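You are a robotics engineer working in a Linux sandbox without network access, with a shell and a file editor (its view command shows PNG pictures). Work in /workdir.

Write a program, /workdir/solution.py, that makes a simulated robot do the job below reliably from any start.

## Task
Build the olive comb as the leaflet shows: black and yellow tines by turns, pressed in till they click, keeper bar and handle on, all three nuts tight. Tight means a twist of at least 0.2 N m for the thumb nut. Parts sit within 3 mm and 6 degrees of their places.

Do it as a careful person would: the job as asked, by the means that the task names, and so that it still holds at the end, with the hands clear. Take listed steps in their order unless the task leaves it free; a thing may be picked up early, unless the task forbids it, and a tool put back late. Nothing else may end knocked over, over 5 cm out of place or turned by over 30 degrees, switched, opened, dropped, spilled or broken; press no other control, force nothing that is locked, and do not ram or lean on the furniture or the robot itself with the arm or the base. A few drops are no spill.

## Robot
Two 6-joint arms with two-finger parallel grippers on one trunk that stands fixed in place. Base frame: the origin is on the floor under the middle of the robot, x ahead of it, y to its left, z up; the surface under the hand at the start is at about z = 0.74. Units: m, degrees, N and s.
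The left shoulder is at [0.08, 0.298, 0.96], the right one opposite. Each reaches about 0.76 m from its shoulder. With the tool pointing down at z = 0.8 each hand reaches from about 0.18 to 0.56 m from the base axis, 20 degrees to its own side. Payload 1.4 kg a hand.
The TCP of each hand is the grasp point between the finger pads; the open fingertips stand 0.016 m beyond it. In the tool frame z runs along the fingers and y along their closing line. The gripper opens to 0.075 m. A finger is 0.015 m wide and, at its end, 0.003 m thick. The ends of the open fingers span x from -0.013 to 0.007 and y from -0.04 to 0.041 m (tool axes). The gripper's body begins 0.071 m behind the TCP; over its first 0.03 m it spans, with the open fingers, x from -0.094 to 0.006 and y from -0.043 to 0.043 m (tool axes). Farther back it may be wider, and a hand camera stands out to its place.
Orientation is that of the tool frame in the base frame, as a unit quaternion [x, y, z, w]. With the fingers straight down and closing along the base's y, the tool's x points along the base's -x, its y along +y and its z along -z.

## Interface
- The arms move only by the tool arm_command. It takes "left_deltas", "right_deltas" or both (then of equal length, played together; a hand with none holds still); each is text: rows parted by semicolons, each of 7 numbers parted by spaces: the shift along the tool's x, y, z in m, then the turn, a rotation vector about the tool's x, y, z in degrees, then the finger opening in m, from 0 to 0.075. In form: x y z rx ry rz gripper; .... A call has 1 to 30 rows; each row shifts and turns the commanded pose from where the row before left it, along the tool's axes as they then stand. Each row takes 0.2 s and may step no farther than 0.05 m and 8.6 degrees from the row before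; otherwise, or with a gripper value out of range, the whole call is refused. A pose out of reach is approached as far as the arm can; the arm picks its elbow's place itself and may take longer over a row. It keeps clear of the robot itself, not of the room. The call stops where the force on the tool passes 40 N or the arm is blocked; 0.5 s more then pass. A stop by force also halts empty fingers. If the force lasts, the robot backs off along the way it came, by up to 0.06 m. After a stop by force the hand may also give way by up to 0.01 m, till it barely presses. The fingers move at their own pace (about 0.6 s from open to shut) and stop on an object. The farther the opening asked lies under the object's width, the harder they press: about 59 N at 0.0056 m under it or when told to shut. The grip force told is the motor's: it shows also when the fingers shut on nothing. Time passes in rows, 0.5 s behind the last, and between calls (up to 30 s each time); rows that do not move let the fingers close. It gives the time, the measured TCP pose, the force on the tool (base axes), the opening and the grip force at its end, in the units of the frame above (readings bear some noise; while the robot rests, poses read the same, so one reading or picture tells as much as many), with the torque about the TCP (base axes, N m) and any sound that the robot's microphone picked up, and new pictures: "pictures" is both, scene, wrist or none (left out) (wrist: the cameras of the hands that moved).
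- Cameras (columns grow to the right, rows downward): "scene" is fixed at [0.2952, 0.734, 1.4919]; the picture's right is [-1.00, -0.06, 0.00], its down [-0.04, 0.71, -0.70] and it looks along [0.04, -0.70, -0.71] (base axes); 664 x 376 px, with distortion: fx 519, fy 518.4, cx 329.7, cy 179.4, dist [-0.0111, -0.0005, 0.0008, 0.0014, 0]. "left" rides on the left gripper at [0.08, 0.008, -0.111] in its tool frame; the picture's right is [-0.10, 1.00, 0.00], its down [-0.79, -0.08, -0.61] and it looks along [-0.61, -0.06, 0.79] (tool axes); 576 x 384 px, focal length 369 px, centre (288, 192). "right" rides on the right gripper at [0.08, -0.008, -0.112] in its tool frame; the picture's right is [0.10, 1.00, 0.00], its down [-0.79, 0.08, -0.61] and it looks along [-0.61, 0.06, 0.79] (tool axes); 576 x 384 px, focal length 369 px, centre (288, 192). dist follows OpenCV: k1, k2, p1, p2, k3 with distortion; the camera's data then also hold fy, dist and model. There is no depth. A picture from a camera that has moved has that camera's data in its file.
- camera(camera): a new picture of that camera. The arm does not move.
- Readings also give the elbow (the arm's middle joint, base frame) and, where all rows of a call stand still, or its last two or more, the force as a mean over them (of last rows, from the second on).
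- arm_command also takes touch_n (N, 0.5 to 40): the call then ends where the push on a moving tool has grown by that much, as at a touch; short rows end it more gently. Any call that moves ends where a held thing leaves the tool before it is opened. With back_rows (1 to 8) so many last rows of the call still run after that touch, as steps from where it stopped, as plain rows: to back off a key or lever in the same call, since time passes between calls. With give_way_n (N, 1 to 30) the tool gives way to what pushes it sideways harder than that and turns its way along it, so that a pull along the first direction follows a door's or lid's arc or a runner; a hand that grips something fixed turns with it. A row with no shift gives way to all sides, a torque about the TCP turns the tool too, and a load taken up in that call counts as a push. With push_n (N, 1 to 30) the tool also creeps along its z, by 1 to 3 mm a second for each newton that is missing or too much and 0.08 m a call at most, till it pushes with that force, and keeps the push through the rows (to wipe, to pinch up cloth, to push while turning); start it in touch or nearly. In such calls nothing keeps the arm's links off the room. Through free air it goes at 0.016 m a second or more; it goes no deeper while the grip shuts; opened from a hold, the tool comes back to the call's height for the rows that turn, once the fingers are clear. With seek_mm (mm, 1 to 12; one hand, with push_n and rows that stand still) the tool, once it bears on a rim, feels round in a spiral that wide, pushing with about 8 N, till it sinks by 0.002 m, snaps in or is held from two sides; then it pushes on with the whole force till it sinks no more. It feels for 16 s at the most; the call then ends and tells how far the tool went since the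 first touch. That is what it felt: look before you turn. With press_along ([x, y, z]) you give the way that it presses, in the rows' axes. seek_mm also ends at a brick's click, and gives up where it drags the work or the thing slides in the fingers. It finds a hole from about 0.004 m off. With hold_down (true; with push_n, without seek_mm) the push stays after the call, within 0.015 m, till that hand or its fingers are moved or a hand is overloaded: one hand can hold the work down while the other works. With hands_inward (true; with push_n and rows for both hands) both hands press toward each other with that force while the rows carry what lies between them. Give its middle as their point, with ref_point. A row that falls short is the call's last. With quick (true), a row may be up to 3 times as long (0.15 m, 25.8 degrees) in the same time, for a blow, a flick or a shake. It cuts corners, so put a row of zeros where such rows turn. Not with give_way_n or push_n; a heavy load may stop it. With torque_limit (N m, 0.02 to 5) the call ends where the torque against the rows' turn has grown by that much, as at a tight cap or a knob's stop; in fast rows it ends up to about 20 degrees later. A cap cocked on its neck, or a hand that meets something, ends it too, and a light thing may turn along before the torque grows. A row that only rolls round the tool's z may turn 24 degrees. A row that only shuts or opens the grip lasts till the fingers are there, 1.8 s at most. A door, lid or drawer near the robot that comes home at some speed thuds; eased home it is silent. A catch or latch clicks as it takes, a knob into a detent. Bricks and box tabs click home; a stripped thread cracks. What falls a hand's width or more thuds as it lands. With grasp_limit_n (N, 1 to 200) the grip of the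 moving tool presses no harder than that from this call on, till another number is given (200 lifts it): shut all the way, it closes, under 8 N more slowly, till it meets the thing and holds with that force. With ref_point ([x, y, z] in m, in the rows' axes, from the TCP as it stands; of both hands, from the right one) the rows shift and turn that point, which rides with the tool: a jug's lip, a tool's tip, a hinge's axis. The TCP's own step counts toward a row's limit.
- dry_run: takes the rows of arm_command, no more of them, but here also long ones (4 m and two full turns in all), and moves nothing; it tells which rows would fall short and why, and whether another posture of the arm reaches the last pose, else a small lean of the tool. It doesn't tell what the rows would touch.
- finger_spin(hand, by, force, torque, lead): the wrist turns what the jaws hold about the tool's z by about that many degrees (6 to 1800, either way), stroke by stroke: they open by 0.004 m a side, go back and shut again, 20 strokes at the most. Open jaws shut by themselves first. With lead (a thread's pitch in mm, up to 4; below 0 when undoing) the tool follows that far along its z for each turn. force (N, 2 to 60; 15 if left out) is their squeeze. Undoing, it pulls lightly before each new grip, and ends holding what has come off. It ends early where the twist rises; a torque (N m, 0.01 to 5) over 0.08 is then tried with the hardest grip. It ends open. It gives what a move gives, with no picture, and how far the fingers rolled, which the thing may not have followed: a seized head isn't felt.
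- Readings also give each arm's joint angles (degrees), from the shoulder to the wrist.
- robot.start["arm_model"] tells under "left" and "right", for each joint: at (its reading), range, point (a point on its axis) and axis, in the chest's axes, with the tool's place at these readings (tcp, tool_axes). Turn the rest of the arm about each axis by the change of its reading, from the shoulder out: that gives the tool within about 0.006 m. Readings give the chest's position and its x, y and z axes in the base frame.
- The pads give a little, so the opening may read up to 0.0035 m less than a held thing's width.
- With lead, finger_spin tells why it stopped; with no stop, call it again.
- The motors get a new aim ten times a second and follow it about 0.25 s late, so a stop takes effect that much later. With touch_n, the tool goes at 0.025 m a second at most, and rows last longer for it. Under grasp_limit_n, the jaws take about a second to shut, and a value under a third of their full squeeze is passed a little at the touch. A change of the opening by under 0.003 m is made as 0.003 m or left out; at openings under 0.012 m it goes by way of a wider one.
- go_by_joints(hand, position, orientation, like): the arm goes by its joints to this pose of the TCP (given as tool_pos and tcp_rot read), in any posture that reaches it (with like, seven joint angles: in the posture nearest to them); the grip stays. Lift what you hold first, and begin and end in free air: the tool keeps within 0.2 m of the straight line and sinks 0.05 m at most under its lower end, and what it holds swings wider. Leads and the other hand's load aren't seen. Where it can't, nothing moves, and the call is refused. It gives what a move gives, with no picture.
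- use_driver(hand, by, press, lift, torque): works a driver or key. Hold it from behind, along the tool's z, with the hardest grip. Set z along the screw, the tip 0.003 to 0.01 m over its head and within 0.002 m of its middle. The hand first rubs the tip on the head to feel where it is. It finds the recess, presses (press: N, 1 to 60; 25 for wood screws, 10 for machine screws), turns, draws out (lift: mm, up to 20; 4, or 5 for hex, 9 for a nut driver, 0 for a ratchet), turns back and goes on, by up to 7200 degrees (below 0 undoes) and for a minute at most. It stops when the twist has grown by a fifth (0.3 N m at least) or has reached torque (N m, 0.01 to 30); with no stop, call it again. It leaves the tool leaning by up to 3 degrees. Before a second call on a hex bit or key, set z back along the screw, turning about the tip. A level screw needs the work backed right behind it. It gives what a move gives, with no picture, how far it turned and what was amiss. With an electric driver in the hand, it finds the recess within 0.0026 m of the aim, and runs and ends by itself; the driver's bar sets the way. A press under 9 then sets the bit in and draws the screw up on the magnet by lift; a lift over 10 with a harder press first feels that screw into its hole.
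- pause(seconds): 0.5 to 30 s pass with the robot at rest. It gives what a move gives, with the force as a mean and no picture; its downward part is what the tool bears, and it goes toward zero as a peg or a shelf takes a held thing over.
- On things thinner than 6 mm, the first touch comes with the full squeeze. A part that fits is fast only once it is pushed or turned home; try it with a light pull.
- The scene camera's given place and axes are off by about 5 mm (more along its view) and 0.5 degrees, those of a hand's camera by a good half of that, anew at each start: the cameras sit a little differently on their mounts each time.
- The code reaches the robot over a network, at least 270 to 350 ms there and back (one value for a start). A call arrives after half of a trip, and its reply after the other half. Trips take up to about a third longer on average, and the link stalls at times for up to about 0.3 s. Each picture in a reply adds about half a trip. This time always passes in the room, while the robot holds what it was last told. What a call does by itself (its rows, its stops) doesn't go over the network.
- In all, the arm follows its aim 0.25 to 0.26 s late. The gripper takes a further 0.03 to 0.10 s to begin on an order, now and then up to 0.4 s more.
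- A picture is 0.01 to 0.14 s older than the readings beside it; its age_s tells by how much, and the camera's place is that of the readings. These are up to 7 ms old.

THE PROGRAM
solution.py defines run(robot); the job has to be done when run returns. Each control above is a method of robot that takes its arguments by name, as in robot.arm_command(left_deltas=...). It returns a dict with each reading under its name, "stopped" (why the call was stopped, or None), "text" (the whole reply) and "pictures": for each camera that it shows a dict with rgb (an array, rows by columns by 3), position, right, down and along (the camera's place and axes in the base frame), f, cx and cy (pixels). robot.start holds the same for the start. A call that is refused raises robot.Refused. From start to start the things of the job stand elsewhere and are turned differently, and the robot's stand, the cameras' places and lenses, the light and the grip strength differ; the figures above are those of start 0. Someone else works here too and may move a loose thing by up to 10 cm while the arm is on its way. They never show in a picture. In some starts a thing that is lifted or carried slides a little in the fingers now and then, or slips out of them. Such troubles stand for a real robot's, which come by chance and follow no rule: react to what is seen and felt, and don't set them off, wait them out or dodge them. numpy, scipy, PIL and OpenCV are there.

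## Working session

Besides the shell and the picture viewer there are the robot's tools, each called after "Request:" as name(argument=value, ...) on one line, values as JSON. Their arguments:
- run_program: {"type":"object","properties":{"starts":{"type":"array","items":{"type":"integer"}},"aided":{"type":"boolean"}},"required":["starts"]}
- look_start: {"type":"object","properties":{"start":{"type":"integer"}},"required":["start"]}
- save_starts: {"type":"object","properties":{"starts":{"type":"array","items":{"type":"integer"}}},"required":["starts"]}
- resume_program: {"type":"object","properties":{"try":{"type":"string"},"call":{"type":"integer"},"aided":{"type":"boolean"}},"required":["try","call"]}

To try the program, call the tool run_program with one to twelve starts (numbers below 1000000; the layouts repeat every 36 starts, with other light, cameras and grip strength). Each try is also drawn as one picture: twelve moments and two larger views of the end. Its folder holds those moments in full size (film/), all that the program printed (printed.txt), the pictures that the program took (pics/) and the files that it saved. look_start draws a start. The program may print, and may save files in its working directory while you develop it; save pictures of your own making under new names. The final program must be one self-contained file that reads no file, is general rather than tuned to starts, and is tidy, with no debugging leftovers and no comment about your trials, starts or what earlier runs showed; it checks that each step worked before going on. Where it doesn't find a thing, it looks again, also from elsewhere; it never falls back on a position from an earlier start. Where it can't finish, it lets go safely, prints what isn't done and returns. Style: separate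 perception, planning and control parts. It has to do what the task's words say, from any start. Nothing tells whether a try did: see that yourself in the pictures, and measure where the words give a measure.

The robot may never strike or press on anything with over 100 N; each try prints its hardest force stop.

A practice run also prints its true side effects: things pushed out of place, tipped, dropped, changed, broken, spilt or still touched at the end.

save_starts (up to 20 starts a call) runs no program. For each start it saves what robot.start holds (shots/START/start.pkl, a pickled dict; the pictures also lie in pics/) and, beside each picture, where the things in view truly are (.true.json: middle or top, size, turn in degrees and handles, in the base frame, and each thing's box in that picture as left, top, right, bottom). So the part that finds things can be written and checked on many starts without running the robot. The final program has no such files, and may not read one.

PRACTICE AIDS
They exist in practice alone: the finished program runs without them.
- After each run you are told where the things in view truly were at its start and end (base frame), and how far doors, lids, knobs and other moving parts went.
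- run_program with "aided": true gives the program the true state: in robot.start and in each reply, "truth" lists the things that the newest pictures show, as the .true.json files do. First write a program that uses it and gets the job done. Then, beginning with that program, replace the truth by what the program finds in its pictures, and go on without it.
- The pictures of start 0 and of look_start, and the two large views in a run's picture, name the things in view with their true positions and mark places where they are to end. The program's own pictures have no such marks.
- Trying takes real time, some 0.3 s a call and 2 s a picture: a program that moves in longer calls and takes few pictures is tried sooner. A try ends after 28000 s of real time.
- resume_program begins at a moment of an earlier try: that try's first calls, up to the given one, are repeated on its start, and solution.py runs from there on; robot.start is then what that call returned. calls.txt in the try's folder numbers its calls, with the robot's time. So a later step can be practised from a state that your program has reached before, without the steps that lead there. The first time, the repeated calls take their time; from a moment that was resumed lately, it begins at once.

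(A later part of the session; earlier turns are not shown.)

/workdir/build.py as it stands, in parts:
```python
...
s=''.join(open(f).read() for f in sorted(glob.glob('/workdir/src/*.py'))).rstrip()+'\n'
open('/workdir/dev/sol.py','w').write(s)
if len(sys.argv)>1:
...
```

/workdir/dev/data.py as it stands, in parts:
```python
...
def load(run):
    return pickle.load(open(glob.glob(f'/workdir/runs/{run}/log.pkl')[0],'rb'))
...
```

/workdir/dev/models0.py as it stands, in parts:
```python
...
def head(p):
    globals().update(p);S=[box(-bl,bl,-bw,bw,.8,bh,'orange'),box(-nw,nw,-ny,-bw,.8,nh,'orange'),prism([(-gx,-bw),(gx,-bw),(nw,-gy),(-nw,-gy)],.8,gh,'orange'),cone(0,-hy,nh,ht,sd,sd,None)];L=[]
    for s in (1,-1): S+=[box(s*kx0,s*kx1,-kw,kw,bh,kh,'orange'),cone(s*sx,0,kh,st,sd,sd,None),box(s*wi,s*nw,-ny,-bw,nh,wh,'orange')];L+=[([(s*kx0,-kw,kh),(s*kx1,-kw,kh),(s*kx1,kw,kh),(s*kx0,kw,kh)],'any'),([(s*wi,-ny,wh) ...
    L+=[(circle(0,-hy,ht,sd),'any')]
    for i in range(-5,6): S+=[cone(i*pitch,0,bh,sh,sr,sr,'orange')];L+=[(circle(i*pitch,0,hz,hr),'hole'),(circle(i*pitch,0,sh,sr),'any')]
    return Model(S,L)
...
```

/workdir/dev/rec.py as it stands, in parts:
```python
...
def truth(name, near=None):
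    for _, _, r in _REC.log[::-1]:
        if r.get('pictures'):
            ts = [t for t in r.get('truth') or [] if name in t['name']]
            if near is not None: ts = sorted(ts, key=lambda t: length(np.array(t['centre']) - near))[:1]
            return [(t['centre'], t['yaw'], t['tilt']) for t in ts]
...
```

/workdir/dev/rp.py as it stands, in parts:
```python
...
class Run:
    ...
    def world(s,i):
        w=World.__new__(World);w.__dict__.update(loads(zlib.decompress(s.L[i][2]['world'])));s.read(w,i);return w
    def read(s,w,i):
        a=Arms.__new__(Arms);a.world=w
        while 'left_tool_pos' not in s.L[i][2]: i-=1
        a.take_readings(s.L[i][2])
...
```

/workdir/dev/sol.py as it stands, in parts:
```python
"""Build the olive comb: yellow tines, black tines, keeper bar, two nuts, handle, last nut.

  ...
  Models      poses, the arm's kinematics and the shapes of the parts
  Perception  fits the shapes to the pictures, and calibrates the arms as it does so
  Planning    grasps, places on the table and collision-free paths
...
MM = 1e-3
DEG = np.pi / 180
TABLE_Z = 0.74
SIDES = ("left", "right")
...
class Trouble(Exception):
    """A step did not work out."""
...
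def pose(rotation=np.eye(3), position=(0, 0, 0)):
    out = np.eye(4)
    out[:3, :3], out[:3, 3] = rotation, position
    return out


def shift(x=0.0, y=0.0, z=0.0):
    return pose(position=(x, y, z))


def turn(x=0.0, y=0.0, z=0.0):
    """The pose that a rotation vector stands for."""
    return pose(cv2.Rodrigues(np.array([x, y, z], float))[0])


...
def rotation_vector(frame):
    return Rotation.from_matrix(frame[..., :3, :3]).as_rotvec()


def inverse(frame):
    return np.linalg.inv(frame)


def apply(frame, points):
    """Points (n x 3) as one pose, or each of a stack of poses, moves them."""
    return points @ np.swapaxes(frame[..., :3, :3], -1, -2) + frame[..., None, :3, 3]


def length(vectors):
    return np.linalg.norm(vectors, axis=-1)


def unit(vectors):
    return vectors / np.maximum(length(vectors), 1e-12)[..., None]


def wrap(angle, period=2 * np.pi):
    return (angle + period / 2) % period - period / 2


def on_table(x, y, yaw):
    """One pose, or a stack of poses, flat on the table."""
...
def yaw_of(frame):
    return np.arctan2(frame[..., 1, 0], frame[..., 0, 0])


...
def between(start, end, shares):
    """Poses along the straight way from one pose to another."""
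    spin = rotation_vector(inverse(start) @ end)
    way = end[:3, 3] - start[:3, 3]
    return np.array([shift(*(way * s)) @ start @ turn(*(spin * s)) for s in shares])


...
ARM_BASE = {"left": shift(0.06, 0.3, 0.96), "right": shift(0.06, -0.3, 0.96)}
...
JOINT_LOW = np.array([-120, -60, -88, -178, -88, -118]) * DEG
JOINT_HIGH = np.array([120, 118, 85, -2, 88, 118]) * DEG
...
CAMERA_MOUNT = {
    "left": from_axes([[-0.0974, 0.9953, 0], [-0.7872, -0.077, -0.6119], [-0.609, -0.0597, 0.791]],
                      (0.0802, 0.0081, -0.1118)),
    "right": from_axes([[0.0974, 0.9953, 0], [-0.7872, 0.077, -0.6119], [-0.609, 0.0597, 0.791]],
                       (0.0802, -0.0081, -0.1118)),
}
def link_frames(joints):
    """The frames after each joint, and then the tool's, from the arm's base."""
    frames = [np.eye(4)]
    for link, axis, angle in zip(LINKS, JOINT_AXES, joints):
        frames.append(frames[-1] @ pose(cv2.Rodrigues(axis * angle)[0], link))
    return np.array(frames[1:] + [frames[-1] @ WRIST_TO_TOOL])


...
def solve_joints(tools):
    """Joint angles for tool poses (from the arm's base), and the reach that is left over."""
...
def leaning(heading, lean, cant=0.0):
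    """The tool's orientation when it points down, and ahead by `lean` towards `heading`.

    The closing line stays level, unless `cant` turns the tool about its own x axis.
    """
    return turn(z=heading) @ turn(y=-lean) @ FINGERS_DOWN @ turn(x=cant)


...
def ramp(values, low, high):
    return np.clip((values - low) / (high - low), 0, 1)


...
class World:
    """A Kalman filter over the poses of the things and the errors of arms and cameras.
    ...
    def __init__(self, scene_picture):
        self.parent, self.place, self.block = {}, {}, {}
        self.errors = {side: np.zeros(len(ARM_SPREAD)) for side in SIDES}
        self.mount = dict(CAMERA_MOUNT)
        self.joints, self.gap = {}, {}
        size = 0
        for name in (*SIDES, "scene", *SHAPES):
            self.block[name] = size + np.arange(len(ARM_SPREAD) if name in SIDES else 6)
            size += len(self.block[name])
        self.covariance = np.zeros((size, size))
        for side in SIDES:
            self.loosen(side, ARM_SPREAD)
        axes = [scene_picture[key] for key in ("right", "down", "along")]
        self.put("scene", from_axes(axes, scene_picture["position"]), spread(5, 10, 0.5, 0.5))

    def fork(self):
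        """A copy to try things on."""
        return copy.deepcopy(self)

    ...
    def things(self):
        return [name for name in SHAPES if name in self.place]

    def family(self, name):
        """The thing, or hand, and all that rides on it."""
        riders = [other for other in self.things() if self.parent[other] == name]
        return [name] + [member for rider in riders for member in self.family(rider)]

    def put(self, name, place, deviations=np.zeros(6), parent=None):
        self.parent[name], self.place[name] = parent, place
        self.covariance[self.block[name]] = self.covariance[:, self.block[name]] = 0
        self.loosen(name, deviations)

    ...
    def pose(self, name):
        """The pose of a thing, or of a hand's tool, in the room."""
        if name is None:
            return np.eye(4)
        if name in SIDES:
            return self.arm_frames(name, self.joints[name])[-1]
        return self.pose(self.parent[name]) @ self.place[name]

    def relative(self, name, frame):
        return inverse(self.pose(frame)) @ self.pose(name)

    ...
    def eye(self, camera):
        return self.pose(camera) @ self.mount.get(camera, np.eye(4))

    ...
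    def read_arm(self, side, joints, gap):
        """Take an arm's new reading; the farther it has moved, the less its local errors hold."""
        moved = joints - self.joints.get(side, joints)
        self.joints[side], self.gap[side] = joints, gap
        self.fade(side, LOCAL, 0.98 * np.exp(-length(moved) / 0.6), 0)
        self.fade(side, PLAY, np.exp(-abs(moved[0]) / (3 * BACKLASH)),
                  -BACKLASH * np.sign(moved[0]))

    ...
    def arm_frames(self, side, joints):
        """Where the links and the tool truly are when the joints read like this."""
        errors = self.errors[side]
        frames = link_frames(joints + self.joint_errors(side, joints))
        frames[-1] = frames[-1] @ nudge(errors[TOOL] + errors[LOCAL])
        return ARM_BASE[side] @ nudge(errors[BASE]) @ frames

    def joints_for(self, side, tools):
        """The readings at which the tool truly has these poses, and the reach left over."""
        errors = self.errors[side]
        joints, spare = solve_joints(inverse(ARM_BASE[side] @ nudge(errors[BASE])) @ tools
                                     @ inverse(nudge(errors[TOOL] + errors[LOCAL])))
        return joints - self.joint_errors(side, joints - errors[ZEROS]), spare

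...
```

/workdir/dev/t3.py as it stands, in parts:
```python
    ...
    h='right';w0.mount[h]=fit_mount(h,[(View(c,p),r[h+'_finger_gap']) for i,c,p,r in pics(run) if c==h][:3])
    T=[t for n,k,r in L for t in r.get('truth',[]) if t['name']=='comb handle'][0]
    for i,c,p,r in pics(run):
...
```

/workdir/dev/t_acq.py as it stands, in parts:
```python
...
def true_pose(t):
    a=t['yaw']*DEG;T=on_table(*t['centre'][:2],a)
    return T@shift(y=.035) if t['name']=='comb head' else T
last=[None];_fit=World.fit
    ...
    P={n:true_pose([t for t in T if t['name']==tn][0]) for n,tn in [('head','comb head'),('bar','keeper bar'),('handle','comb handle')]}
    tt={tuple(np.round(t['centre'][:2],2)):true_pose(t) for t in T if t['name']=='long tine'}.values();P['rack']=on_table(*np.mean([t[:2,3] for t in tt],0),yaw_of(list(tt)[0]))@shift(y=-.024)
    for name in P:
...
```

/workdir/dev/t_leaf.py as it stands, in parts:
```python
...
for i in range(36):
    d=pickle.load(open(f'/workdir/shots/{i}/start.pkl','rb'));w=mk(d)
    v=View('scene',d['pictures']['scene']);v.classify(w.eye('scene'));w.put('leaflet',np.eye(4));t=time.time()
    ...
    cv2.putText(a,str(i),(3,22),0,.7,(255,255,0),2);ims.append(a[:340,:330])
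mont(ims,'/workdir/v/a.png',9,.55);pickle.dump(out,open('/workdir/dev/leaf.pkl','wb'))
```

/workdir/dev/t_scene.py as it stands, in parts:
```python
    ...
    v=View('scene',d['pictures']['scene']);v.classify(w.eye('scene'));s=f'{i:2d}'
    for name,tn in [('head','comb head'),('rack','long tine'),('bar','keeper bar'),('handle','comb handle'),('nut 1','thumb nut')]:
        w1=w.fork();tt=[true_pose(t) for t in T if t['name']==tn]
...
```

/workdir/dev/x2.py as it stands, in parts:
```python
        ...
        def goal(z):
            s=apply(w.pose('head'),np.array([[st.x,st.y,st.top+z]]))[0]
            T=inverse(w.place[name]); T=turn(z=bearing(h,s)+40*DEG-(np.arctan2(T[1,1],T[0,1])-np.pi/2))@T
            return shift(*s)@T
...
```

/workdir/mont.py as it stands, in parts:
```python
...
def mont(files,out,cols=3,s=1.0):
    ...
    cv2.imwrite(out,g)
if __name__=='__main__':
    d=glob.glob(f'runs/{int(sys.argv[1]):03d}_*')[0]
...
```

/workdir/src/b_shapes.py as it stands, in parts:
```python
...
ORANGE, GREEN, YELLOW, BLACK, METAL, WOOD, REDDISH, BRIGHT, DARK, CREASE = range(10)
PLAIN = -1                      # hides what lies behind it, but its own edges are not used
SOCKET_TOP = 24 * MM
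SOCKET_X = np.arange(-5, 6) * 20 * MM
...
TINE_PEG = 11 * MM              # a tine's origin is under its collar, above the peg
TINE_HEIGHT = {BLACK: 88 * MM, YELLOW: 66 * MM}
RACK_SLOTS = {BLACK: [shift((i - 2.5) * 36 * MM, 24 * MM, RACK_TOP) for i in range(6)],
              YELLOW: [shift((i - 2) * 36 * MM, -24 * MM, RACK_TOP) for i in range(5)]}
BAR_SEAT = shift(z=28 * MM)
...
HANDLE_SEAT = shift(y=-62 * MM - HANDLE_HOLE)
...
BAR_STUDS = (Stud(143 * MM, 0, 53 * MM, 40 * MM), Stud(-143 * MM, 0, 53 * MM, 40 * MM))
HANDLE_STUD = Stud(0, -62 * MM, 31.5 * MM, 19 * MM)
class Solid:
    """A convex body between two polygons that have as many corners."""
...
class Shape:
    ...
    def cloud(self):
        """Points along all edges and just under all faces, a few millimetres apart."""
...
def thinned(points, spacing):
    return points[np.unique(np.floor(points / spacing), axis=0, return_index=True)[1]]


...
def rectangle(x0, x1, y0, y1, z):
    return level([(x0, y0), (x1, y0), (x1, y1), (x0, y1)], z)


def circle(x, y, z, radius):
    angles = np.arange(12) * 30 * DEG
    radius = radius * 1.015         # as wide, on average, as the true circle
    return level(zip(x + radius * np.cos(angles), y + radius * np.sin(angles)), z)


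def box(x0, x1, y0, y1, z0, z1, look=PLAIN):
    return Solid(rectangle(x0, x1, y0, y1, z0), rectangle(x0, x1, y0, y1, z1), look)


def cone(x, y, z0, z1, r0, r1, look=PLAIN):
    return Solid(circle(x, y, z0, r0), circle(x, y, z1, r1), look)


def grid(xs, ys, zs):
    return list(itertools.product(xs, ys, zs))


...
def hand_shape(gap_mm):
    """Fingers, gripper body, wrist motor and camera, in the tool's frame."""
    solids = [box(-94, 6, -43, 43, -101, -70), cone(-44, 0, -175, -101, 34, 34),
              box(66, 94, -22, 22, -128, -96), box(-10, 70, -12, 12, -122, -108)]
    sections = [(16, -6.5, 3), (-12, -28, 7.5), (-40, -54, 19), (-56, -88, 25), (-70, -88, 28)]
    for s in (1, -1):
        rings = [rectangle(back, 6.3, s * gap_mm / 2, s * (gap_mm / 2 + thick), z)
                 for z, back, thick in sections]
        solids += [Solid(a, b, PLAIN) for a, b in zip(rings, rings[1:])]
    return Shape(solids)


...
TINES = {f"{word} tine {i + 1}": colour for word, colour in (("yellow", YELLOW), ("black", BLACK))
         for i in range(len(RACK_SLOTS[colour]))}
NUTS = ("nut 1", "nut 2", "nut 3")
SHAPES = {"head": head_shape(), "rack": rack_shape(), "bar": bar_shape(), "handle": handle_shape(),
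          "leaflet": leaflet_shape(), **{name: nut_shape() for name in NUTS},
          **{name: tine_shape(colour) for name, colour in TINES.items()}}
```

View /workdir/v/a.png

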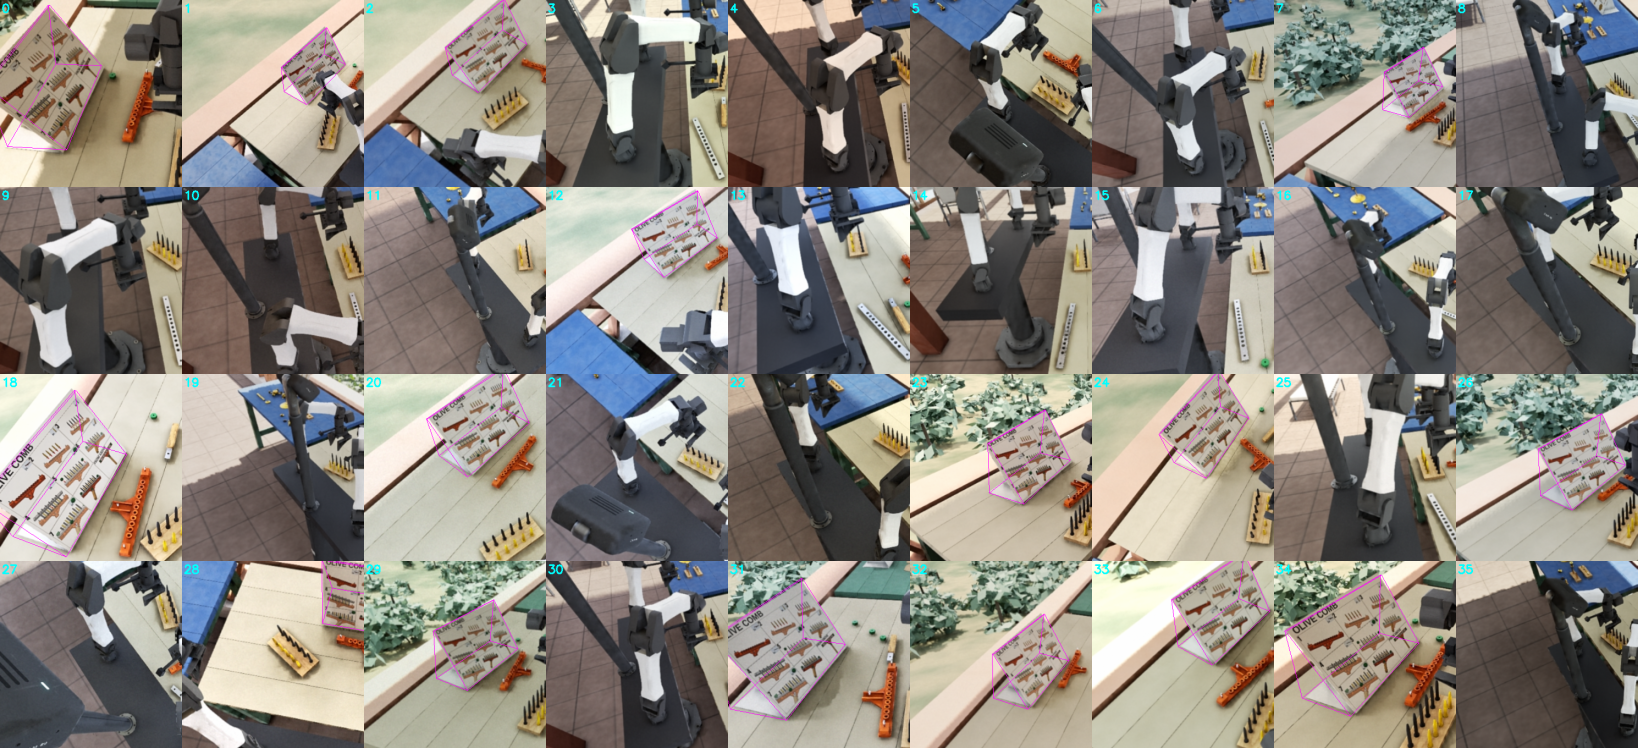

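```bash
cd /workdir && export OMP_NUM_THREADS=1 && git init -q 2>/dev/null; mv src/e_control.py src/f_control.py; mv src/f_job.py src/g_job.py
cat > src/d_planning.py <<'EOF'


# =============================================================================================
# Planning: reach, room and paths
# =============================================================================================

OPEN = 75 * MM
TRAVEL_Z = TABLE_Z + 130 * MM   # only the leaflet stands higher
LIFT = 20 * MM                  # a way between things begins and ends straight up by this much


def bearing(side, point):
    """The heading from an arm's base to a point."""
    return np.arctan2(point[1] - ARM_BASE[side][1, 3], point[0] - ARM_BASE[side][0, 3])


def nearer_side(point):
    return min(SIDES, key=lambda side: length(point[:2] - ARM_BASE[side][:2, 3]))


def effort(world, side, tools, reserve=3 * MM):
    """How awkward tool poses are for an arm; infinite at its limits or near the robot's body."""
    joints, spare = world.joints_for(side, tools)
    camera = apply(tools, CAMERA_MOUNT[side][None, :3, 3])[..., 0, :]
    possible = ((spare > reserve) & ((joints > JOINT_LOW) & (joints < JOINT_HIGH)).all(-1)
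                & ((camera[..., 0] > 0.19) | (camera[..., 2] > 0.95))
                & (length(camera[..., :2] - ARM_BASE[side][:2, 3]) > 0.11))
    cost = (3 * ramp(spare, 30 * MM, 0)**2 + 0.3 * (joints[..., 4] / (30 * DEG))**2
            + 0.2 * (joints[..., 5] / (60 * DEG))**2)
    return np.where(possible, cost, np.inf)


def in_reach(world, side, tools, reserve):
    return np.isfinite(effort(world, side, tools, reserve))


def obstacles(world, without=()):
    """Points on all the things but these."""
    return np.vstack([apply(world.pose(name), SHAPES[name].cloud) for name in world.things()
                      if name not in without] + [np.zeros((1, 3))])


def room(shape, frame, points, enough=15 * MM):
    """How far a shape at this pose keeps from these points, up to what is enough."""
    local = apply(inverse(frame), points)
    near = (local > shape.corners.min(0) - enough) & (local < shape.corners.max(0) + enough)
    return shape.distance(local[near.all(1)]).min(initial=enough)


def is_clear(world, side, tools, margin=12 * MM):
    """Whether a hand and its load keep away from all other things at all these tool poses."""
    bodies = [(world.shape(name), world.relative(name, side)) for name in world.family(side)]
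    points = obstacles(world, world.family(side))
    return all(room(shape, tool @ place, points) > margin
               for tool in tools for shape, place in bodies)


def raised(world, side, tool, height):
    """The tool pose lifted till hand and load are above a height, and drawn in till in reach."""
    bulk = np.vstack([apply(world.relative(name, side), world.shape(name).corners)
                      for name in world.family(side)])
    tool = shift(z=max(0, height - apply(tool, bulk)[:, 2].min())) @ tool
    inward = unit(ARM_BASE[side][:2, 3] - tool[:2, 3])
    tools = np.array([shift(*(inward * drawn * MM)) @ tool
                      for drawn in sorted(range(-120, 121, 3), key=abs)])
    return tools[in_reach(world, side, tools, 2 * MM).argmax()]


def straight_path(world, side, start, goal):
    """The joint readings along a straight way, without those at its start."""
    way = max(length(goal[:3, 3] - start[:3, 3]),
              0.15 * length(rotation_vector(inverse(start) @ goal)))
    shares = np.linspace(0, 1, int(way / (4 * MM)) + 2)[1:]
    return world.joints_for(side, between(start, goal, shares))[0]


def travel_path(world, side, goal, least):
    """The joint readings along a way that goes up, across at the lowest clear height, and down."""
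    def climb(tool, height):
        top = raised(world, side, tool, height)[2, 3] - tool[2, 3]
        top = max(top, 0 if is_clear(world, side, [tool]) else LIFT)
        return [raised(world, side, shift(z=z) @ tool, 0) for z in np.linspace(0, top, 8)]

    for height in [*np.arange(least, TRAVEL_Z, 20 * MM), TRAVEL_Z, TRAVEL_Z + 60 * MM]:
        up, down = climb(world.pose(side), height), climb(goal, height)[::-1]
        ends = world.joints_for(side, np.array([up[-1], down[0]]))[0]
        count = int(abs(ends[1] - ends[0]).max() / (3 * DEG)) + 3
        across = [raised(world, side, world.arm_frames(side, joints)[-1], height)
                  for joints in np.linspace(*ends, count)]
        if is_clear(world, side, across):
            break
    return world.joints_for(side, np.array([*up[1:], *across, *down[:-1], goal]))[0]


def paced(path, stride):
    """Postures along a path, at most a stride of the tool apart, easing in and out."""
    tools = np.array([link_frames(joints)[-1] for joints in path])
    steps = inverse(tools[:-1]) @ tools[1:]
    passed = np.r_[0, np.cumsum(np.maximum(length(steps[:, :3, 3]),
                                           0.3 * length(rotation_vector(steps))) + 1e-9)]
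    for count in itertools.count(1):
        rank = np.arange(count)
        strides = stride * np.minimum(1, np.minimum(0.3 * (rank + 1), 0.1 * (count - rank)**1.5))
        if strides.sum() >= passed[-1]:
            marks = np.cumsum(strides) * passed[-1] / strides.sum()
            return np.transpose([np.interp(marks, passed, column) for column in path.T])


def viewpoints(world, side, point, distance):
    """Tool poses from which the hand's camera sees a point past the fingers, the best first."""
    sight = CAMERA_MOUNT[side] @ shift(*(unit(np.array([0, -0.3, 1])) * distance))
    tools = [shift(*point) @ leaning(bearing(side, point) + roll * DEG, lean * DEG)
             @ shift(*-sight[:3, 3]) for roll in (0, 50, -50) for lean in (0, 12, -12, 24, 36, -24)]
    return [raised(world, side, tool, TRAVEL_Z) for tool in tools
            if in_reach(world, side, tool, 30 * MM) and tool[2, 3] > TRAVEL_Z + 20 * MM
            and is_clear(world, side, [tool])]


def stand_off(world, side, tool, back, aside=0.0):
    """A clear tool pose short of this one, from which the camera sees where the tool will go."""
    towards_base = np.sign((ARM_BASE[side][:3, 3] - tool[:3, 3]) @ tool[:3, 1])
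    for distance in np.arange(back, 0.2, 15 * MM):
        off = raised(world, side, tool @ shift(y=aside * towards_base, z=-distance), 0)
        if is_clear(world, side, [off]):
            break
    return off


def parking(side):
    outward = np.sign(ARM_BASE[side][1, 3])
    return shift(0.2, outward * 0.5, 1.0) @ leaning(outward * 55 * DEG, 0)
EOF
cat > src/e_grips.py <<'EOF'


# =============================================================================================
# Planning: grips
# =============================================================================================

TAKING, LEAVING = 16 * MM, 9 * MM       # how much wider than a thing the fingers open


@dataclass(frozen=True)
class Step:
    """A part, its seat in the head's frame, and how far above the seat it begins to engage."""
    name: str
    seat: np.ndarray
    rise: float


class Grips:
    """The ways to hold a thing: tool poses in its frame, for each grip and each turn about its z
    that leaves the thing alike."""

    def __init__(self, turns, grips):
        self.turns = np.array([turn(z=2 * np.pi * i / turns) for i in range(turns)])
        tools, self.widths, self.costs = map(np.array, zip(*grips))
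        self.tools = self.turns @ tools[:, None]


def grips_at(points, width, depth, headings, leans, best_lean=0, cost=0.0):
    """Grips whose pads meet the thing beside a point, `depth` beyond the TCP (mm, degrees)."""
    return [(shift(*np.array(point) * MM) @ leaning(heading * DEG, lean * DEG)
             @ shift(z=-depth * MM), width * MM, cost + ((lean - best_lean) / 40)**2)
            for point, heading, lean in grid(points, headings, leans)]


def tine_grips(height):
    return Grips(24, grips_at([(0, 0, height)], 9.4, 3, [0], (6, 14, 22, 30, 38, 46), 20)
                 + grips_at([(0, 0, 32)], 9.4, 14.5, [0], (56, 125, 138), 90, 2)
                 + grips_at([(0, 0, 32)], 9.4, 12.5, [0], (70, 90, 110), 90, 2)
                 + grips_at([(0, 0, 32)], 9.4, 14.5, [0], (-42, -55), -90, 2)
                 + grips_at([(0, 0, 32)], 9.4, 12.5, [0], (-70, -90), -90, 2))


LEANS = (-10, 0, 10, 20, 30, 40, 48)
GRIPS = {
    "head": Grips(1, grips_at([(0, -73, 10)], 32, 10.5, (90, -90), LEANS)
                  + grips_at([(143, 0, 21), (-143, 0, 21)], 25, 10.5, (0, 180), LEANS, cost=1)
                  + grips_at([(143, 0, 21), (-143, 0, 21)], 31, 10.5, (90, -90), LEANS, cost=1)
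                  + grips_at([(0, 0, 18.5)], 18.2, 11.5, (0, 180), (-10, 0, 10, 20, 30), cost=1)),
    "bar": Grips(2, grips_at([(0, 0, 6.5)], 24, 11.5, [0], (-6, 0, 6, 12))
                 + grips_at([(0, 0, 6.5)], 24, 14, [0], (24, 36, 46))),
    "handle": Grips(1, grips_at([(0, 22, 13), (0, 0, 13)], 26, 7, (90, -90), LEANS)),
    **dict.fromkeys(NUTS, Grips(24, grips_at([(0, 0, 11.5)], 27, 9.5, [0], LEANS, 10)
                                + grips_at([(0, 0, 12.5)], 27, 13, [0], [53], 10))),
    **{name: tine_grips(40 if colour == YELLOW else 56) for name, colour in TINES.items()},
}


def crowding(name, place, points, wider):
    """What the nearness of points and table costs each way to hold a thing: [grip, turn]."""
    grips = GRIPS[name]
    points = np.vstack([points[length(points - place[:3, 3]) < 0.3],
                        apply(place, SHAPES[name].cloud)])
    costs = np.full(grips.tools.shape[:2], np.inf)
    for grip, tools in enumerate(place @ grips.tools):
        hand = hand_shape(round((grips.widths[grip] + wider) / MM))
        over_table = apply(tools, hand.corners)[..., 2].min(1) > TABLE_Z
        for index in np.flatnonzero(over_table & (abs(tools[:, 2, 1]) < 0.3)):
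            costs[grip, index] = room(hand, tools[index], points)
    return np.where(np.isfinite(costs) & (costs > MM), 3 * ramp(costs, 8 * MM, 0)**2, np.inf)


def hold_costs(world, name, places, crowded, rise=0.0):
    """What it costs to hold a thing at these places and above them: [place, side, grip, turn]."""
    costs = np.full((len(places), len(SIDES), *crowded.shape), np.inf, np.float32)
    free = np.isfinite(crowded)
    tools = places[:, None] @ GRIPS[name].tools[free]
    own = (crowded + GRIPS[name].costs[:, None] / 2)[free]
    for index, side in enumerate(SIDES):
        costs[:, index, free] = own + np.max([effort(world, side, shift(z=z) @ tools)
                                              for z in {0.0, rise}], 0)
    return costs


def costs_at(world, name, place, wider, rise=0.0):
    """What it costs to hold a thing at one place among the other things: [side, grip, turn]."""
    crowded = crowding(name, place, obstacles(moved(world, name, place), [name]), wider)
    return hold_costs(world, name, place[None], crowded, rise)[0]


def cheapest(costs):
    """The index of the least cost, or None if all are infinite."""
    return np.unravel_index(costs.argmin(), costs.shape) if np.isfinite(costs).any() else None


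def plan_grip(world, name, target, rise=0.0):
    """The (side, grip, turn) with which to take a thing that is to go to a target, or None."""
    leaving = costs_at(world, name, target, LEAVING, rise).min(-1, keepdims=True)
    return cheapest(costs_at(world, name, world.pose(name), TAKING) + leaving)


STROKES = {8: 0.0, 4: 2.5}      # a stroke's length in turns of a nut's grips, and its cost


def stroke_costs(holding):
    """From the costs of holding a nut, those of turning it clockwise: [..., stroke]."""
    return np.stack([cost + np.max([np.roll(holding, i, -1) for i in range(count + 1)], 0)
                     for count, cost in STROKES.items()], -1)


def plan_stroke(world, name, seat):
    """The side and the tool poses, in the nut's frame, of a stroke that turns it, or None."""
    choice = cheapest(stroke_costs(costs_at(world, name, seat, LEAVING)))
    if choice is None:
        return None
    side, grip, first, stroke = choice
    return SIDES[side], GRIPS[name].tools[grip, first - np.arange(list(STROKES)[stroke] + 1)]


# =============================================================================================
# Planning: places on the table
# =============================================================================================

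FINGER_ROOM = 25 * MM


def moved(world, name, place, parent=None):
    """The world as it will be with a thing in another place."""
    then = world.fork()
    then.put(name, place, parent=parent)
    return then


def foreseen(world, station, steps):
    """The world as it will be with the head at a station and these steps done."""
    then = moved(world, "head", station)
    for step in steps:
        then.put(step.name, step.seat, parent="head")
    return then


def footprint(name, place=np.eye(4)):
    return thinned(apply(place, SHAPES[name].cloud) * [1, 1, 0], 12 * MM)


def gaps(world, names, places, points):
    """How far, seen from above, points keep from these things at each of their places."""
    under = [footprint(name, world.pose(name)) for name in names if name in world.place]
    tree = cKDTree(np.vstack(under + [np.zeros((1, 3))])[:, :2])
    return tree.query(apply(places, points)[..., :2], distance_upper_bound=0.08)[0].min(-1)


def overhang(world, places, points):
    """How far points reach beyond what is known to be table, at each of their places."""
    spots = apply(places, points)[..., :2]
    return np.maximum(world.table[0] - spots, spots - world.table[1]).max((-1, -2))


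def table_places(world, name, spacing, yaws):
    """Places all over the table at which a thing would be well supported."""
    xs, ys = (np.arange(low, high, spacing) for low, high in zip(*world.table))
    places = on_table(*np.transpose(grid(xs, ys, yaws))) @ LYING[name]
    shape = SHAPES[name]
    return places[overhang(world, places, 0.7 * footprint(name) + 0.3 * shape.centre) < 0]


def station_costs(world, places, steps):
    """The places at which the head could stand for these steps, and what each of them costs."""
    here, outline = world.pose("head"), footprint("head")
    costs = (4.0 * (places != here).any((1, 2)) + 3 * length(places[:, :2, 3] - here[:2, 3])
             + 0.5 * abs(wrap(yaw_of(places) - yaw_of(here))))
    if world.parent["handle"] == "head" or "handle" in [step.name for step in steps]:
        outline = np.vstack([outline, footprint("handle", HANDLE_SEAT)])
        costs[overhang(world, places, apply(HANDLE_SEAT, np.array([[0, 20 * MM, 0]]))) > 0] = np.inf
    for name, least, enough in (("rack", 12 * MM, 40 * MM), ("leaflet", 20 * MM, 70 * MM)):
        gap = gaps(world, [name], places, outline)
        costs += np.where(gap > least, 2 * ramp(gap, enough, least), np.inf)
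    places, costs = places[np.isfinite(costs)], costs[np.isfinite(costs)]
    for name in world.loose_parts():
        costs += 1.5 * (gaps(world, [name], places, outline) < FINGER_ROOM)

    def holding(name, seat, others, rise):
        crowded = crowding(name, here @ seat, obstacles(others, set(SHAPES) - set(
            others.family("head")) | {name}), LEAVING)
        return hold_costs(world, name, places @ seat, crowded, rise)

    for index in sorted(range(len(steps)), key=lambda i: GRIPS[steps[i].name].tools.size):
        step = steps[index]
        best = np.argsort(costs)[:min(np.isfinite(costs).sum(),
                                      2000000 // GRIPS[step.name].tools.size)]
        places, costs = places[best], costs[best]
        held = holding(step.name, step.seat, foreseen(world, here, steps[:index]), step.rise)
        if step.name in NUTS:
            held = stroke_costs(held).min(-1)
        if world.parent[step.name] == "rack":
            taken = costs_at(world, step.name, world.pose(step.name), TAKING)
            held = (held + taken.min(-1, keepdims=True)) / 3
        costs = costs + held.min((1, 2, 3))
    taken = costs_at(world, "head", here, TAKING)
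    moving = (holding("head", np.eye(4), world, 0.0) + taken).min((1, 2, 3))
    costs = costs + (places != here).any((1, 2)) * np.minimum(moving / 2, 6)
    return places[np.isfinite(costs)], costs[np.isfinite(costs)]


def stations(world, steps):
    """Places for the head, each with the first steps that it is good for; the best come first."""
    places = np.concatenate([world.pose("head")[None],
                             table_places(world, "head", 20 * MM, np.arange(0, 360, 10) * DEG)])
    breaks = [i for i, step in enumerate(steps) if step.name in ("bar", "handle") and i > 0]
    for count in sorted({len(steps), *breaks, 1}, reverse=True):
        good, costs = station_costs(world, places, steps[:count])
        for index in np.argsort(costs)[[i for i in (0, 1, 3, 8, 20, 50) if i < len(costs)]]:
            yield good[index], steps[:count]


def halt(world, then, name, onward):
    """A free place to which a thing can go now, and from which it can go on later, or None.

    `then` is the later world, and `onward` what each side and grip will cost at the far end.
    """
    yaws = [0] if name in NUTS else np.arange(0, 360, 20) * DEG
    places = table_places(world, name, 25 * MM, yaws)
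    others = set(SHAPES) - set(world.family(name))
    gap = np.min([gaps(state, others, places, SHAPES[name].cloud[::5]) for state in (world, then)],
                 0)
    places, gap = places[gap > FINGER_ROOM], gap[gap > FINGER_ROOM]
    alone = crowding(name, on_table(0, 0, 0) @ LYING[name], np.zeros((1, 3)), TAKING)
    there = hold_costs(world, name, places, alone).min(-1)
    taken = costs_at(world, name, world.pose(name), TAKING).min(-1)
    costs = ((there + taken).min((1, 2)) + (there + onward).min((1, 2))
             + 2 * ramp(gap, 80 * MM, 0) + length(places[:, :3, 3] - world.pose(name)[:3, 3]))
    for _ in range(12):
        if not np.isfinite(costs).any():
            break
        place = places[costs.argmin()]
        costs[length(places[:, :3, 3] - place[:3, 3]) < 40 * MM] += 1
        later = costs_at(then, name, place, TAKING).min(-1) + onward
        if cheapest(later) and plan_grip(world, name, place):
            return place
    return None


def plan_arrangement(world, steps):
    """The (thing, place) moves after which as many of these steps as may be are within reach."""
    for station, served in stations(world, steps):
        moves = moves_for(world.fork(), station, served)
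        if moves is not None:
            return moves
    raise Trouble(f"the {steps[0].name} cannot be brought to its place")


def moves_for(world, station, steps):
    """The moves that take the head to a station and have the parts at hand there, or None."""
    moves, names = [], [step.name for step in steps]
    for name in dict.fromkeys([names[0], *world.loose_parts()]):
        index = names.index(name) if name in names else len(names)
        then, onward = foreseen(world, station, steps[:index]), 0.0
        if name in names:
            seat = station @ steps[index].seat
            onward = costs_at(then, name, seat, LEAVING, steps[index].rise).min(-1)
            if not cheapest(onward) or (name in NUTS and not plan_stroke(then, name, seat)):
                return None
        if world.parent[name] == "head":
            continue
        place = world.pose(name)
        at_hand = name not in names or cheapest(costs_at(then, name, place, TAKING).min(-1) + onward)
        if at_hand and gaps(then, then.family("head"), place, SHAPES[name].cloud) > 15 * MM:
            continue
        moves.append((name, halt(world, then, name, onward)))
        if moves[-1][1] is None:
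            return None
        world.put(*moves[-1])
    if (station == world.pose("head")).all():
        return moves
    if not plan_grip(world, "head", station):
        onward = costs_at(world, "head", station, LEAVING).min(-1)
        moves.append(("head", halt(world, world, "head", onward)))
        if moves[-1][1] is None:
            return None
    return moves + [("head", station)]


def leaflet_steps(world):
    """The parts in the leaflet's order. Of like parts, the one nearest the head comes first."""
    def nearest_first(names):
        return sorted(names, key=lambda name: length(world.relative(name, "head")[:3, 3]))

    def onto(name, stud):
        return Step(name, shift(stud.x, stud.y, stud.seat), stud.top - stud.seat)

    steps = [Step(name, shift(x, 0, SOCKET_TOP), TINE_PEG)
             for colour, sockets in ((YELLOW, SOCKET_X[1::2]), (BLACK, SOCKET_X[::2]))
             for name, x in zip(nearest_first(t for t in TINES if TINES[t] == colour), sockets)]
    nuts = nearest_first(NUTS)
    return [*steps, Step("bar", BAR_SEAT, SOCKET_TOP + TINE_HEIGHT[BLACK] - BAR_SEAT[2, 3]),
            *map(onto, nuts, BAR_STUDS), Step("handle", HANDLE_SEAT, HANDLE_STUD.top - 7 * MM),
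            onto(nuts[-1], HANDLE_STUD)]
EOF
python - <<'EOF'
def sub(f,a,b):
    s=open(f).read(); assert s.count(a)>=1,(f,a); open(f,'w').write(s.replace(a,b,1))
f='/workdir/src/b_shapes.py'
s=open(f).read().rstrip()+'''
LYING = {name: shift(z=7.5 * MM) @ turn(y=np.pi / 2 + 4.5 * MM / TINE_HEIGHT[TINES[name]])
         if name in TINES else np.eye(4) for name in SHAPES}     # how each thing rests on the table


'''
open(f,'w').write(s)
sub(f,'''    solids = [box(-94, 6, -43, 43, -101, -70), cone(-44, 0, -175, -101, 34, 34),
              box(66, 94, -22, 22, -128, -96), box(-10, 70, -12, 12, -122, -108)]''','''    camera = [[(x, y, z) for x, z in ((90, -104), (104, -122), (85, -137), (70, -119))]
              for y in (-22, 22)]
    solids = [box(-94, 6, -43, 43, -101, -70), cone(-44, 0, -240, -101, 36, 36),
              Solid(*camera, PLAIN), box(-10, 80, -12, 12, -130, -114)]''')
f='/workdir/src/c_perception.py'
sub(f,'''        self.joints, self.gap = {}, {}
''','''        self.joints, self.gap = {}, {}
        self.table = None       # two corners of the part of the table that things were seen on
''')
sub(f,'''    def family(self, name):''','''    def loose_parts(self):
        """The parts that lie about, and have still to go onto the head."""
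        return [name for name in self.things()
                if self.parent[name] is None and name not in ("head", "rack", "leaflet")]

    def family(self, name):''')
EOF
cat > dev/t_plan.py <<'EOF'
import sys,pickle,time,os;sys.path.insert(0,'/workdir');sys.path.insert(0,'/workdir/dev');os.chdir('/workdir')
from sol import *
import sol as S,tab
from mont import mont
np.set_printoptions(precision=2,suppress=True,linewidth=200)
LEAF=pickle.load(open('dev/leaf.pkl','rb'))
def tp(t):
    T=on_table(*t['centre'][:2],t['yaw']*DEG)
    return T@shift(y=.035) if t['name']=='comb head' else T
def mk(i):
    d=pickle.load(open(f'shots/{i}/start.pkl','rb'));w=World(d['pictures']['scene']);T=tab.truth(i)
    for h in SIDES: w.read_arm(h,solve_joints(inverse(ARM_BASE[h])@parking(h))[0],.075)
    g=lambda n:[tp(t) for t in T if t['name']==n]
    w.put('head',g('comb head')[0]);w.put('bar',g('keeper bar')[0]);w.put('handle',g('comb handle')[0]);w.put('leaflet',LEAF[i])
    L=g('long tine');w.put('rack',on_table(*np.mean([t[:2,3] for t in L],0),yaw_of(L[0]))@shift(y=-.024))
    for c in (BLACK,YELLOW):
        for n,s in zip([n for n in TINES if TINES[n]==c],RACK_SLOTS[c]): w.put(n,s,parent='rack')
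    N=g('thumb nut');rng=np.random.default_rng(i)
    for n,p in zip(NUTS,N): w.put(n,p)
    for n in NUTS[len(N):]:
        while True:
            p=shift(*rng.uniform(-.08,.02,1),*rng.uniform(-.12,.1,1))@N[0]
            if gaps(w,w.things(),p,footprint(n))>.03: w.put(n,p);break
    P=obstacles(w)[:-1,:2];w.table=(P.min(0),P.max(0))
    return w
def draw(ws,lab):
    a=np.full((300,400,3),255,np.uint8);px=lambda p:np.c_[200-(p[:,1]+.05)*330,300-(p[:,0]-.02)*330].astype(np.int32)
    cv2.rectangle(a,*map(tuple,px(np.array(ws[0].table))),(200,200,200),1)
    for k,w in enumerate(ws):
        for n in w.things():
            col={'head':(0,100,255),'bar':(120,120,120),'handle':(30,80,140),'rack':(100,200,220),'leaflet':(255,200,200)}.get(n,(0,160,0) if n in NUTS else (0,0,0))
            for s in SHAPES[n].solids:
                h=cv2.convexHull(px(apply(w.pose(n),s.corners)))
                cv2.fillConvexPoly(a,h,col) if k==1 else cv2.polylines(a,[h],True,col if k==0 else (255,0,255) if n=='head' else col)
    for h in SIDES: cv2.circle(a,tuple(px(ARM_BASE[h][None,:3,3])[0]),4,(0,0,0),-1)
    cv2.putText(a,str(lab),(3,22),0,.7,(0,0,255),2);return a
if __name__=='__main__':
  ims=[]
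  for i in eval(sys.argv[1]):
    w=mk(i);t0=time.time();steps=leaflet_steps(w);ws=[w.fork()];s=f'{i:2d}'
    try:
      for k,st in enumerate(steps):
        ok=lambda:plan_grip(w,st.name,w.pose('head')@st.seat,st.rise) and (st.name not in NUTS or plan_stroke(w,st.name,w.pose('head')@st.seat))
        if k==0 or not ok():
            for n,p in plan_arrangement(w,steps[k:]):
                g=plan_grip(w,n,p);w.put(n,p);s+=' [%s %s%d %.2f,%.2f,%d]'%(n,'LR'[g[0]],g[1],p[0,3],p[1,3],yaw_of(p)/DEG)
            ws.append(w.fork())
        g=plan_grip(w,st.name,w.pose('head')@st.seat,st.rise)
        lean=lambda T:round(np.arccos(-T[2,2])/DEG)
        if k in(0,4,5,10) or k>10: s+=' %s%s%d'%(st.name[0],'LR'[g[0]],lean(GRIPS[st.name].tools[g[1],0]))
        if st.name in NUTS:
            h,T=plan_stroke(w,st.name,w.pose('head')@st.seat);s+='/%s%d:%d'%(h[0],lean(T[0]),15*len(T)-15)
        w.put(st.name,st.seat,parent='head')
    except Trouble as e: s+=' FAIL '+str(e)
    print(s,'%.0fs'%(time.time()-t0),flush=True);ims.append(draw(ws,i))
  mont(ims,sys.argv[2] if len(sys.argv)>2 else 'v/a.png',5,.9)
EOF
python build.py && timeout 500 python dev/t_plan.py "[0,9,20]"
```

```text
 0 [bar R0 0.29,-0.20,80] yL22 yL22 bL14 bL30 bL24 nR30/r40:120 nR53/l48:120 hR0 nR20/r30:120 20s
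 9 [bar L5 0.52,0.04,-40] [head L69 0.64,0.19,80] [head L54 0.41,-0.10,90] yL38 yL22 bL38 bL14 bL24 nR30/r10:120 nR53/r0:60 hR10 nR40/r0:120 20s
20 [head L6 0.44,0.08,-120] yL22 yL22 bL6 bL6 bR24 nR20/l0:120 nR48/l0:120 hR10 nR30/l30:120 19s
```

```bash
cd /workdir && export OMP_NUM_THREADS=1 && (timeout 570 python dev/t_plan.py "range(0,18)" v/p0.png > /tmp/p0.txt 2>&1 & timeout 570 python dev/t_plan.py "range(18,36)" v/p1.png > /tmp/p1.txt 2>&1; wait); cat /tmp/p0.txt /tmp/p1.txt | sed 's/ yL[0-9]* yL[0-9]*//'
```

```text
 0 [bar R0 0.29,-0.20,80] bL14 bL30 bL24 nR30/r40:120 nR53/l48:120 hR0 nR20/r30:120 21s
 1 [head R1 0.37,-0.05,-50] bL22 bL30 bR0 nR20/r0:120 nR10/r10:120 hR0 nR20/l0:120 18s
 2 [head R8 0.33,-0.14,110] yR22 yL22 bL38 bL22 bR0 nR30/r0:120 nR20/r0:120 hR0 nR20/r0:120 19s
 3 [handle R1 0.51,-0.15,180] [head L4 0.35,-0.06,119] bL30 bL22 bR0 nR30/r0:120 nR10/r0:120 hR10 nR30/r0:120 17s
 4 [bar R1 0.45,-0.36,20] [handle R1 0.40,-0.26,-100] [head R2 0.43,-0.08,-59] bL14 bL38 bR0 nR53/r0:120 nR10/r0:120 hR0 nR40/r30:120 18s
 5 [handle R1 0.42,-0.06,20] [nut 2 R4 0.52,-0.01,0] [head L9 0.42,0.27,110] bL22 bL6 bL24 nL53/l10:120 nR40/l0:120 hL10 nL20/l0:120 17s
 6 [bar R1 0.51,-0.42,0] [handle R1 0.56,-0.24,160] [head R50 0.40,-0.20,100] yR38 yL22 bR38 bL22 bR0 nR20/r0:120 nR0/r0:120 hR10 nR53/r0:120 17s
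 7 [handle R10 0.35,0.19,180] [head L3 0.40,-0.05,130] bL38 bL22 bR0 nR0/r0:120 nR0/r0:120 hL0 nR10/r10:120 18s
 8 [bar L4 0.56,0.25,100] [head L4 0.48,-0.01,-50] bL14 bL38 bL24 nR40/r53:60 nR53/l30:120 hR0 nR20/r30:120 16s
 9 [bar L5 0.52,0.04,-40] [head L69 0.64,0.19,80] [head L54 0.41,-0.10,90] bL38 bL14 bL24 nR30/r10:120 nR53/r0:60 hR10 nR40/r0:120 23s
10 [nut 1 R5 0.58,0.00,0] [head L4 0.52,0.06,-100] bL14 bL30 bL24 nR40/r40:120 nL30/l10:60 hR0 nR30/r30:120 20s
11 bL22 bL38 bR6 nR0/r40:120 nR30/l30:120 hR0 nR20/r30:120 16s
12 [bar R1 0.49,-0.15,-120] [head R66 0.36,-0.07,100] yR30 yL22 bL30 bL14 bR0 nR30/r0:120 nR20/r10:120 hR10 nR10/r0:120 21s
13 [head R2 0.35,-0.07,-59] bL22 bL30 bR0 nR0/r0:120 nR0/r0:120 hR0 nR20/l0:120 18s
14 [handle R25 0.55,-0.50,0] [head R4 0.56,-0.17,-109] yR30 yR30 bR38 bR46 bR24 nR53/r40:120 nR53/l53:60 hR0 nR48/r30:120 18s
15 [head L51 0.37,-0.09,100] bL38 bL14 bR0 nR20/r0:120 nR53/r10:120 hR10 nR53/r0:120 18s
16 [head R11 0.33,-0.00,119] bL14 bL22 bL24 nR10/r0:120 nR0/r10:120 hR10 nR10/r0:120 18s
17 [handle R1 0.36,-0.34,0] [head L2 0.32,-0.04,119] bL22 bL22 bR0 nR0/r0:120 nR0/r10:120 hR10 nR10/r0:120 20s
18 [bar R1 0.52,-0.37,160] [head L53 0.42,-0.09,100] bL38 bL14 bR0 nR10/r10:120 nR0/r10:120 FAIL the handle cannot be brought to its place 59s
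19 [head L1 0.32,-0.01,130] bL14 bL14 bL24 nR0/r0:120 nR0/r0:120 hR10 nR10/r0:120 17s
20 [head L6 0.44,0.08,-120] bL6 bL6 bR24 nR20/l0:120 nR48/l0:120 hR10 nR30/l30:120 19s
21 [handle R12 0.51,0.13,160] [head L3 0.39,-0.03,130] bL30 bL22 bL24 nR10/r0:120 nR20/r0:120 hL0 nR10/r10:120 18s
22 [bar R1 0.42,-0.03,40] [handle R8 0.35,0.07,160] [nut 3 R2 0.45,-0.26,0] [head L5 0.44,0.23,-80] bL14 bL14 bL0 nR30/l0:120 nL53/l10:120 hL0 nR40/l30:120 21s
23 yR38 yL30 bR38 bL30 [head L27 0.49,-0.04,150] bR0 nR40/l53:120 [head R11 0.41,-0.16,100] nR20/r10:120 hR10 nR30/r0:120 66s
24 [bar R1 0.50,-0.41,160] [handle R12 0.55,-0.31,100] [head R51 0.39,-0.12,100] yR38 yL22 bR46 bL14 bR0 nR30/r0:120 nR53/r10:120 hR10 nR40/r0:120 18s
25 [head L1 0.38,-0.00,-109] yR22 yL14 bR22 bL14 bR0 nR10/r40:120 nR30/l10:120 hR0 nR0/l30:120 18s
26 [bar R1 0.37,-0.13,80] [nut 3 R5 0.34,0.07,0] [head L3 0.52,0.08,-90] bL14 bL30 bL24 nR53/r48:120 nL0/l48:120 hR10 nR30/l30:120 21s
27 [handle R22 0.42,-0.04,100] [head L8 0.27,0.21,90] bL22 bL6 bL0 nL30/l10:120 nR20/l0:120 hL0 nR30/l0:120 19s
28 [handle R0 0.38,0.14,80] [head L3 0.37,-0.04,119] bL30 bL22 bR0 nR53/r0:120 nR20/r10:120 hL10 nR40/r0:120 17s
29 [nut 1 R6 0.49,-0.04,0] [head L2 0.43,0.12,-109] bL6 bL6 bL24 nR30/l0:120 nL20/l10:120 hR10 nR30/l30:120 17s
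30 [head R4 0.45,0.01,-59] bL14 bL30 bR0 nR30/r10:60 nR53/l30:120 hR0 nR40/l30:120 19s
31 [bar R1 0.47,-0.36,0] [head L50 0.39,-0.13,110] yR22 yL22 bR22 bL22 bR0 nR20/r0:120 nR53/r0:120 hR10 nR40/r0:120 18s
32 FAIL the yellow tine 5 cannot be brought to its place 106s
33 [handle R18 0.48,0.00,0] [head L11 0.37,0.16,100] bL14 bL14 bL24 nL53/l10:120 nR40/l0:120 hL10 nR53/l0:120 19s
34 [head L12 0.32,0.13,80] bL14 bL6 bR24 nL53/l10:120 nR30/l0:120 hR10 FAIL the nut 2 cannot be brought to its place 37s
35 [head L1 0.44,0.15,-100] bL6 bL6 bL24 nR10/l0:120 nL30/l10:120 hR10 nR30/l30:120 17s
```

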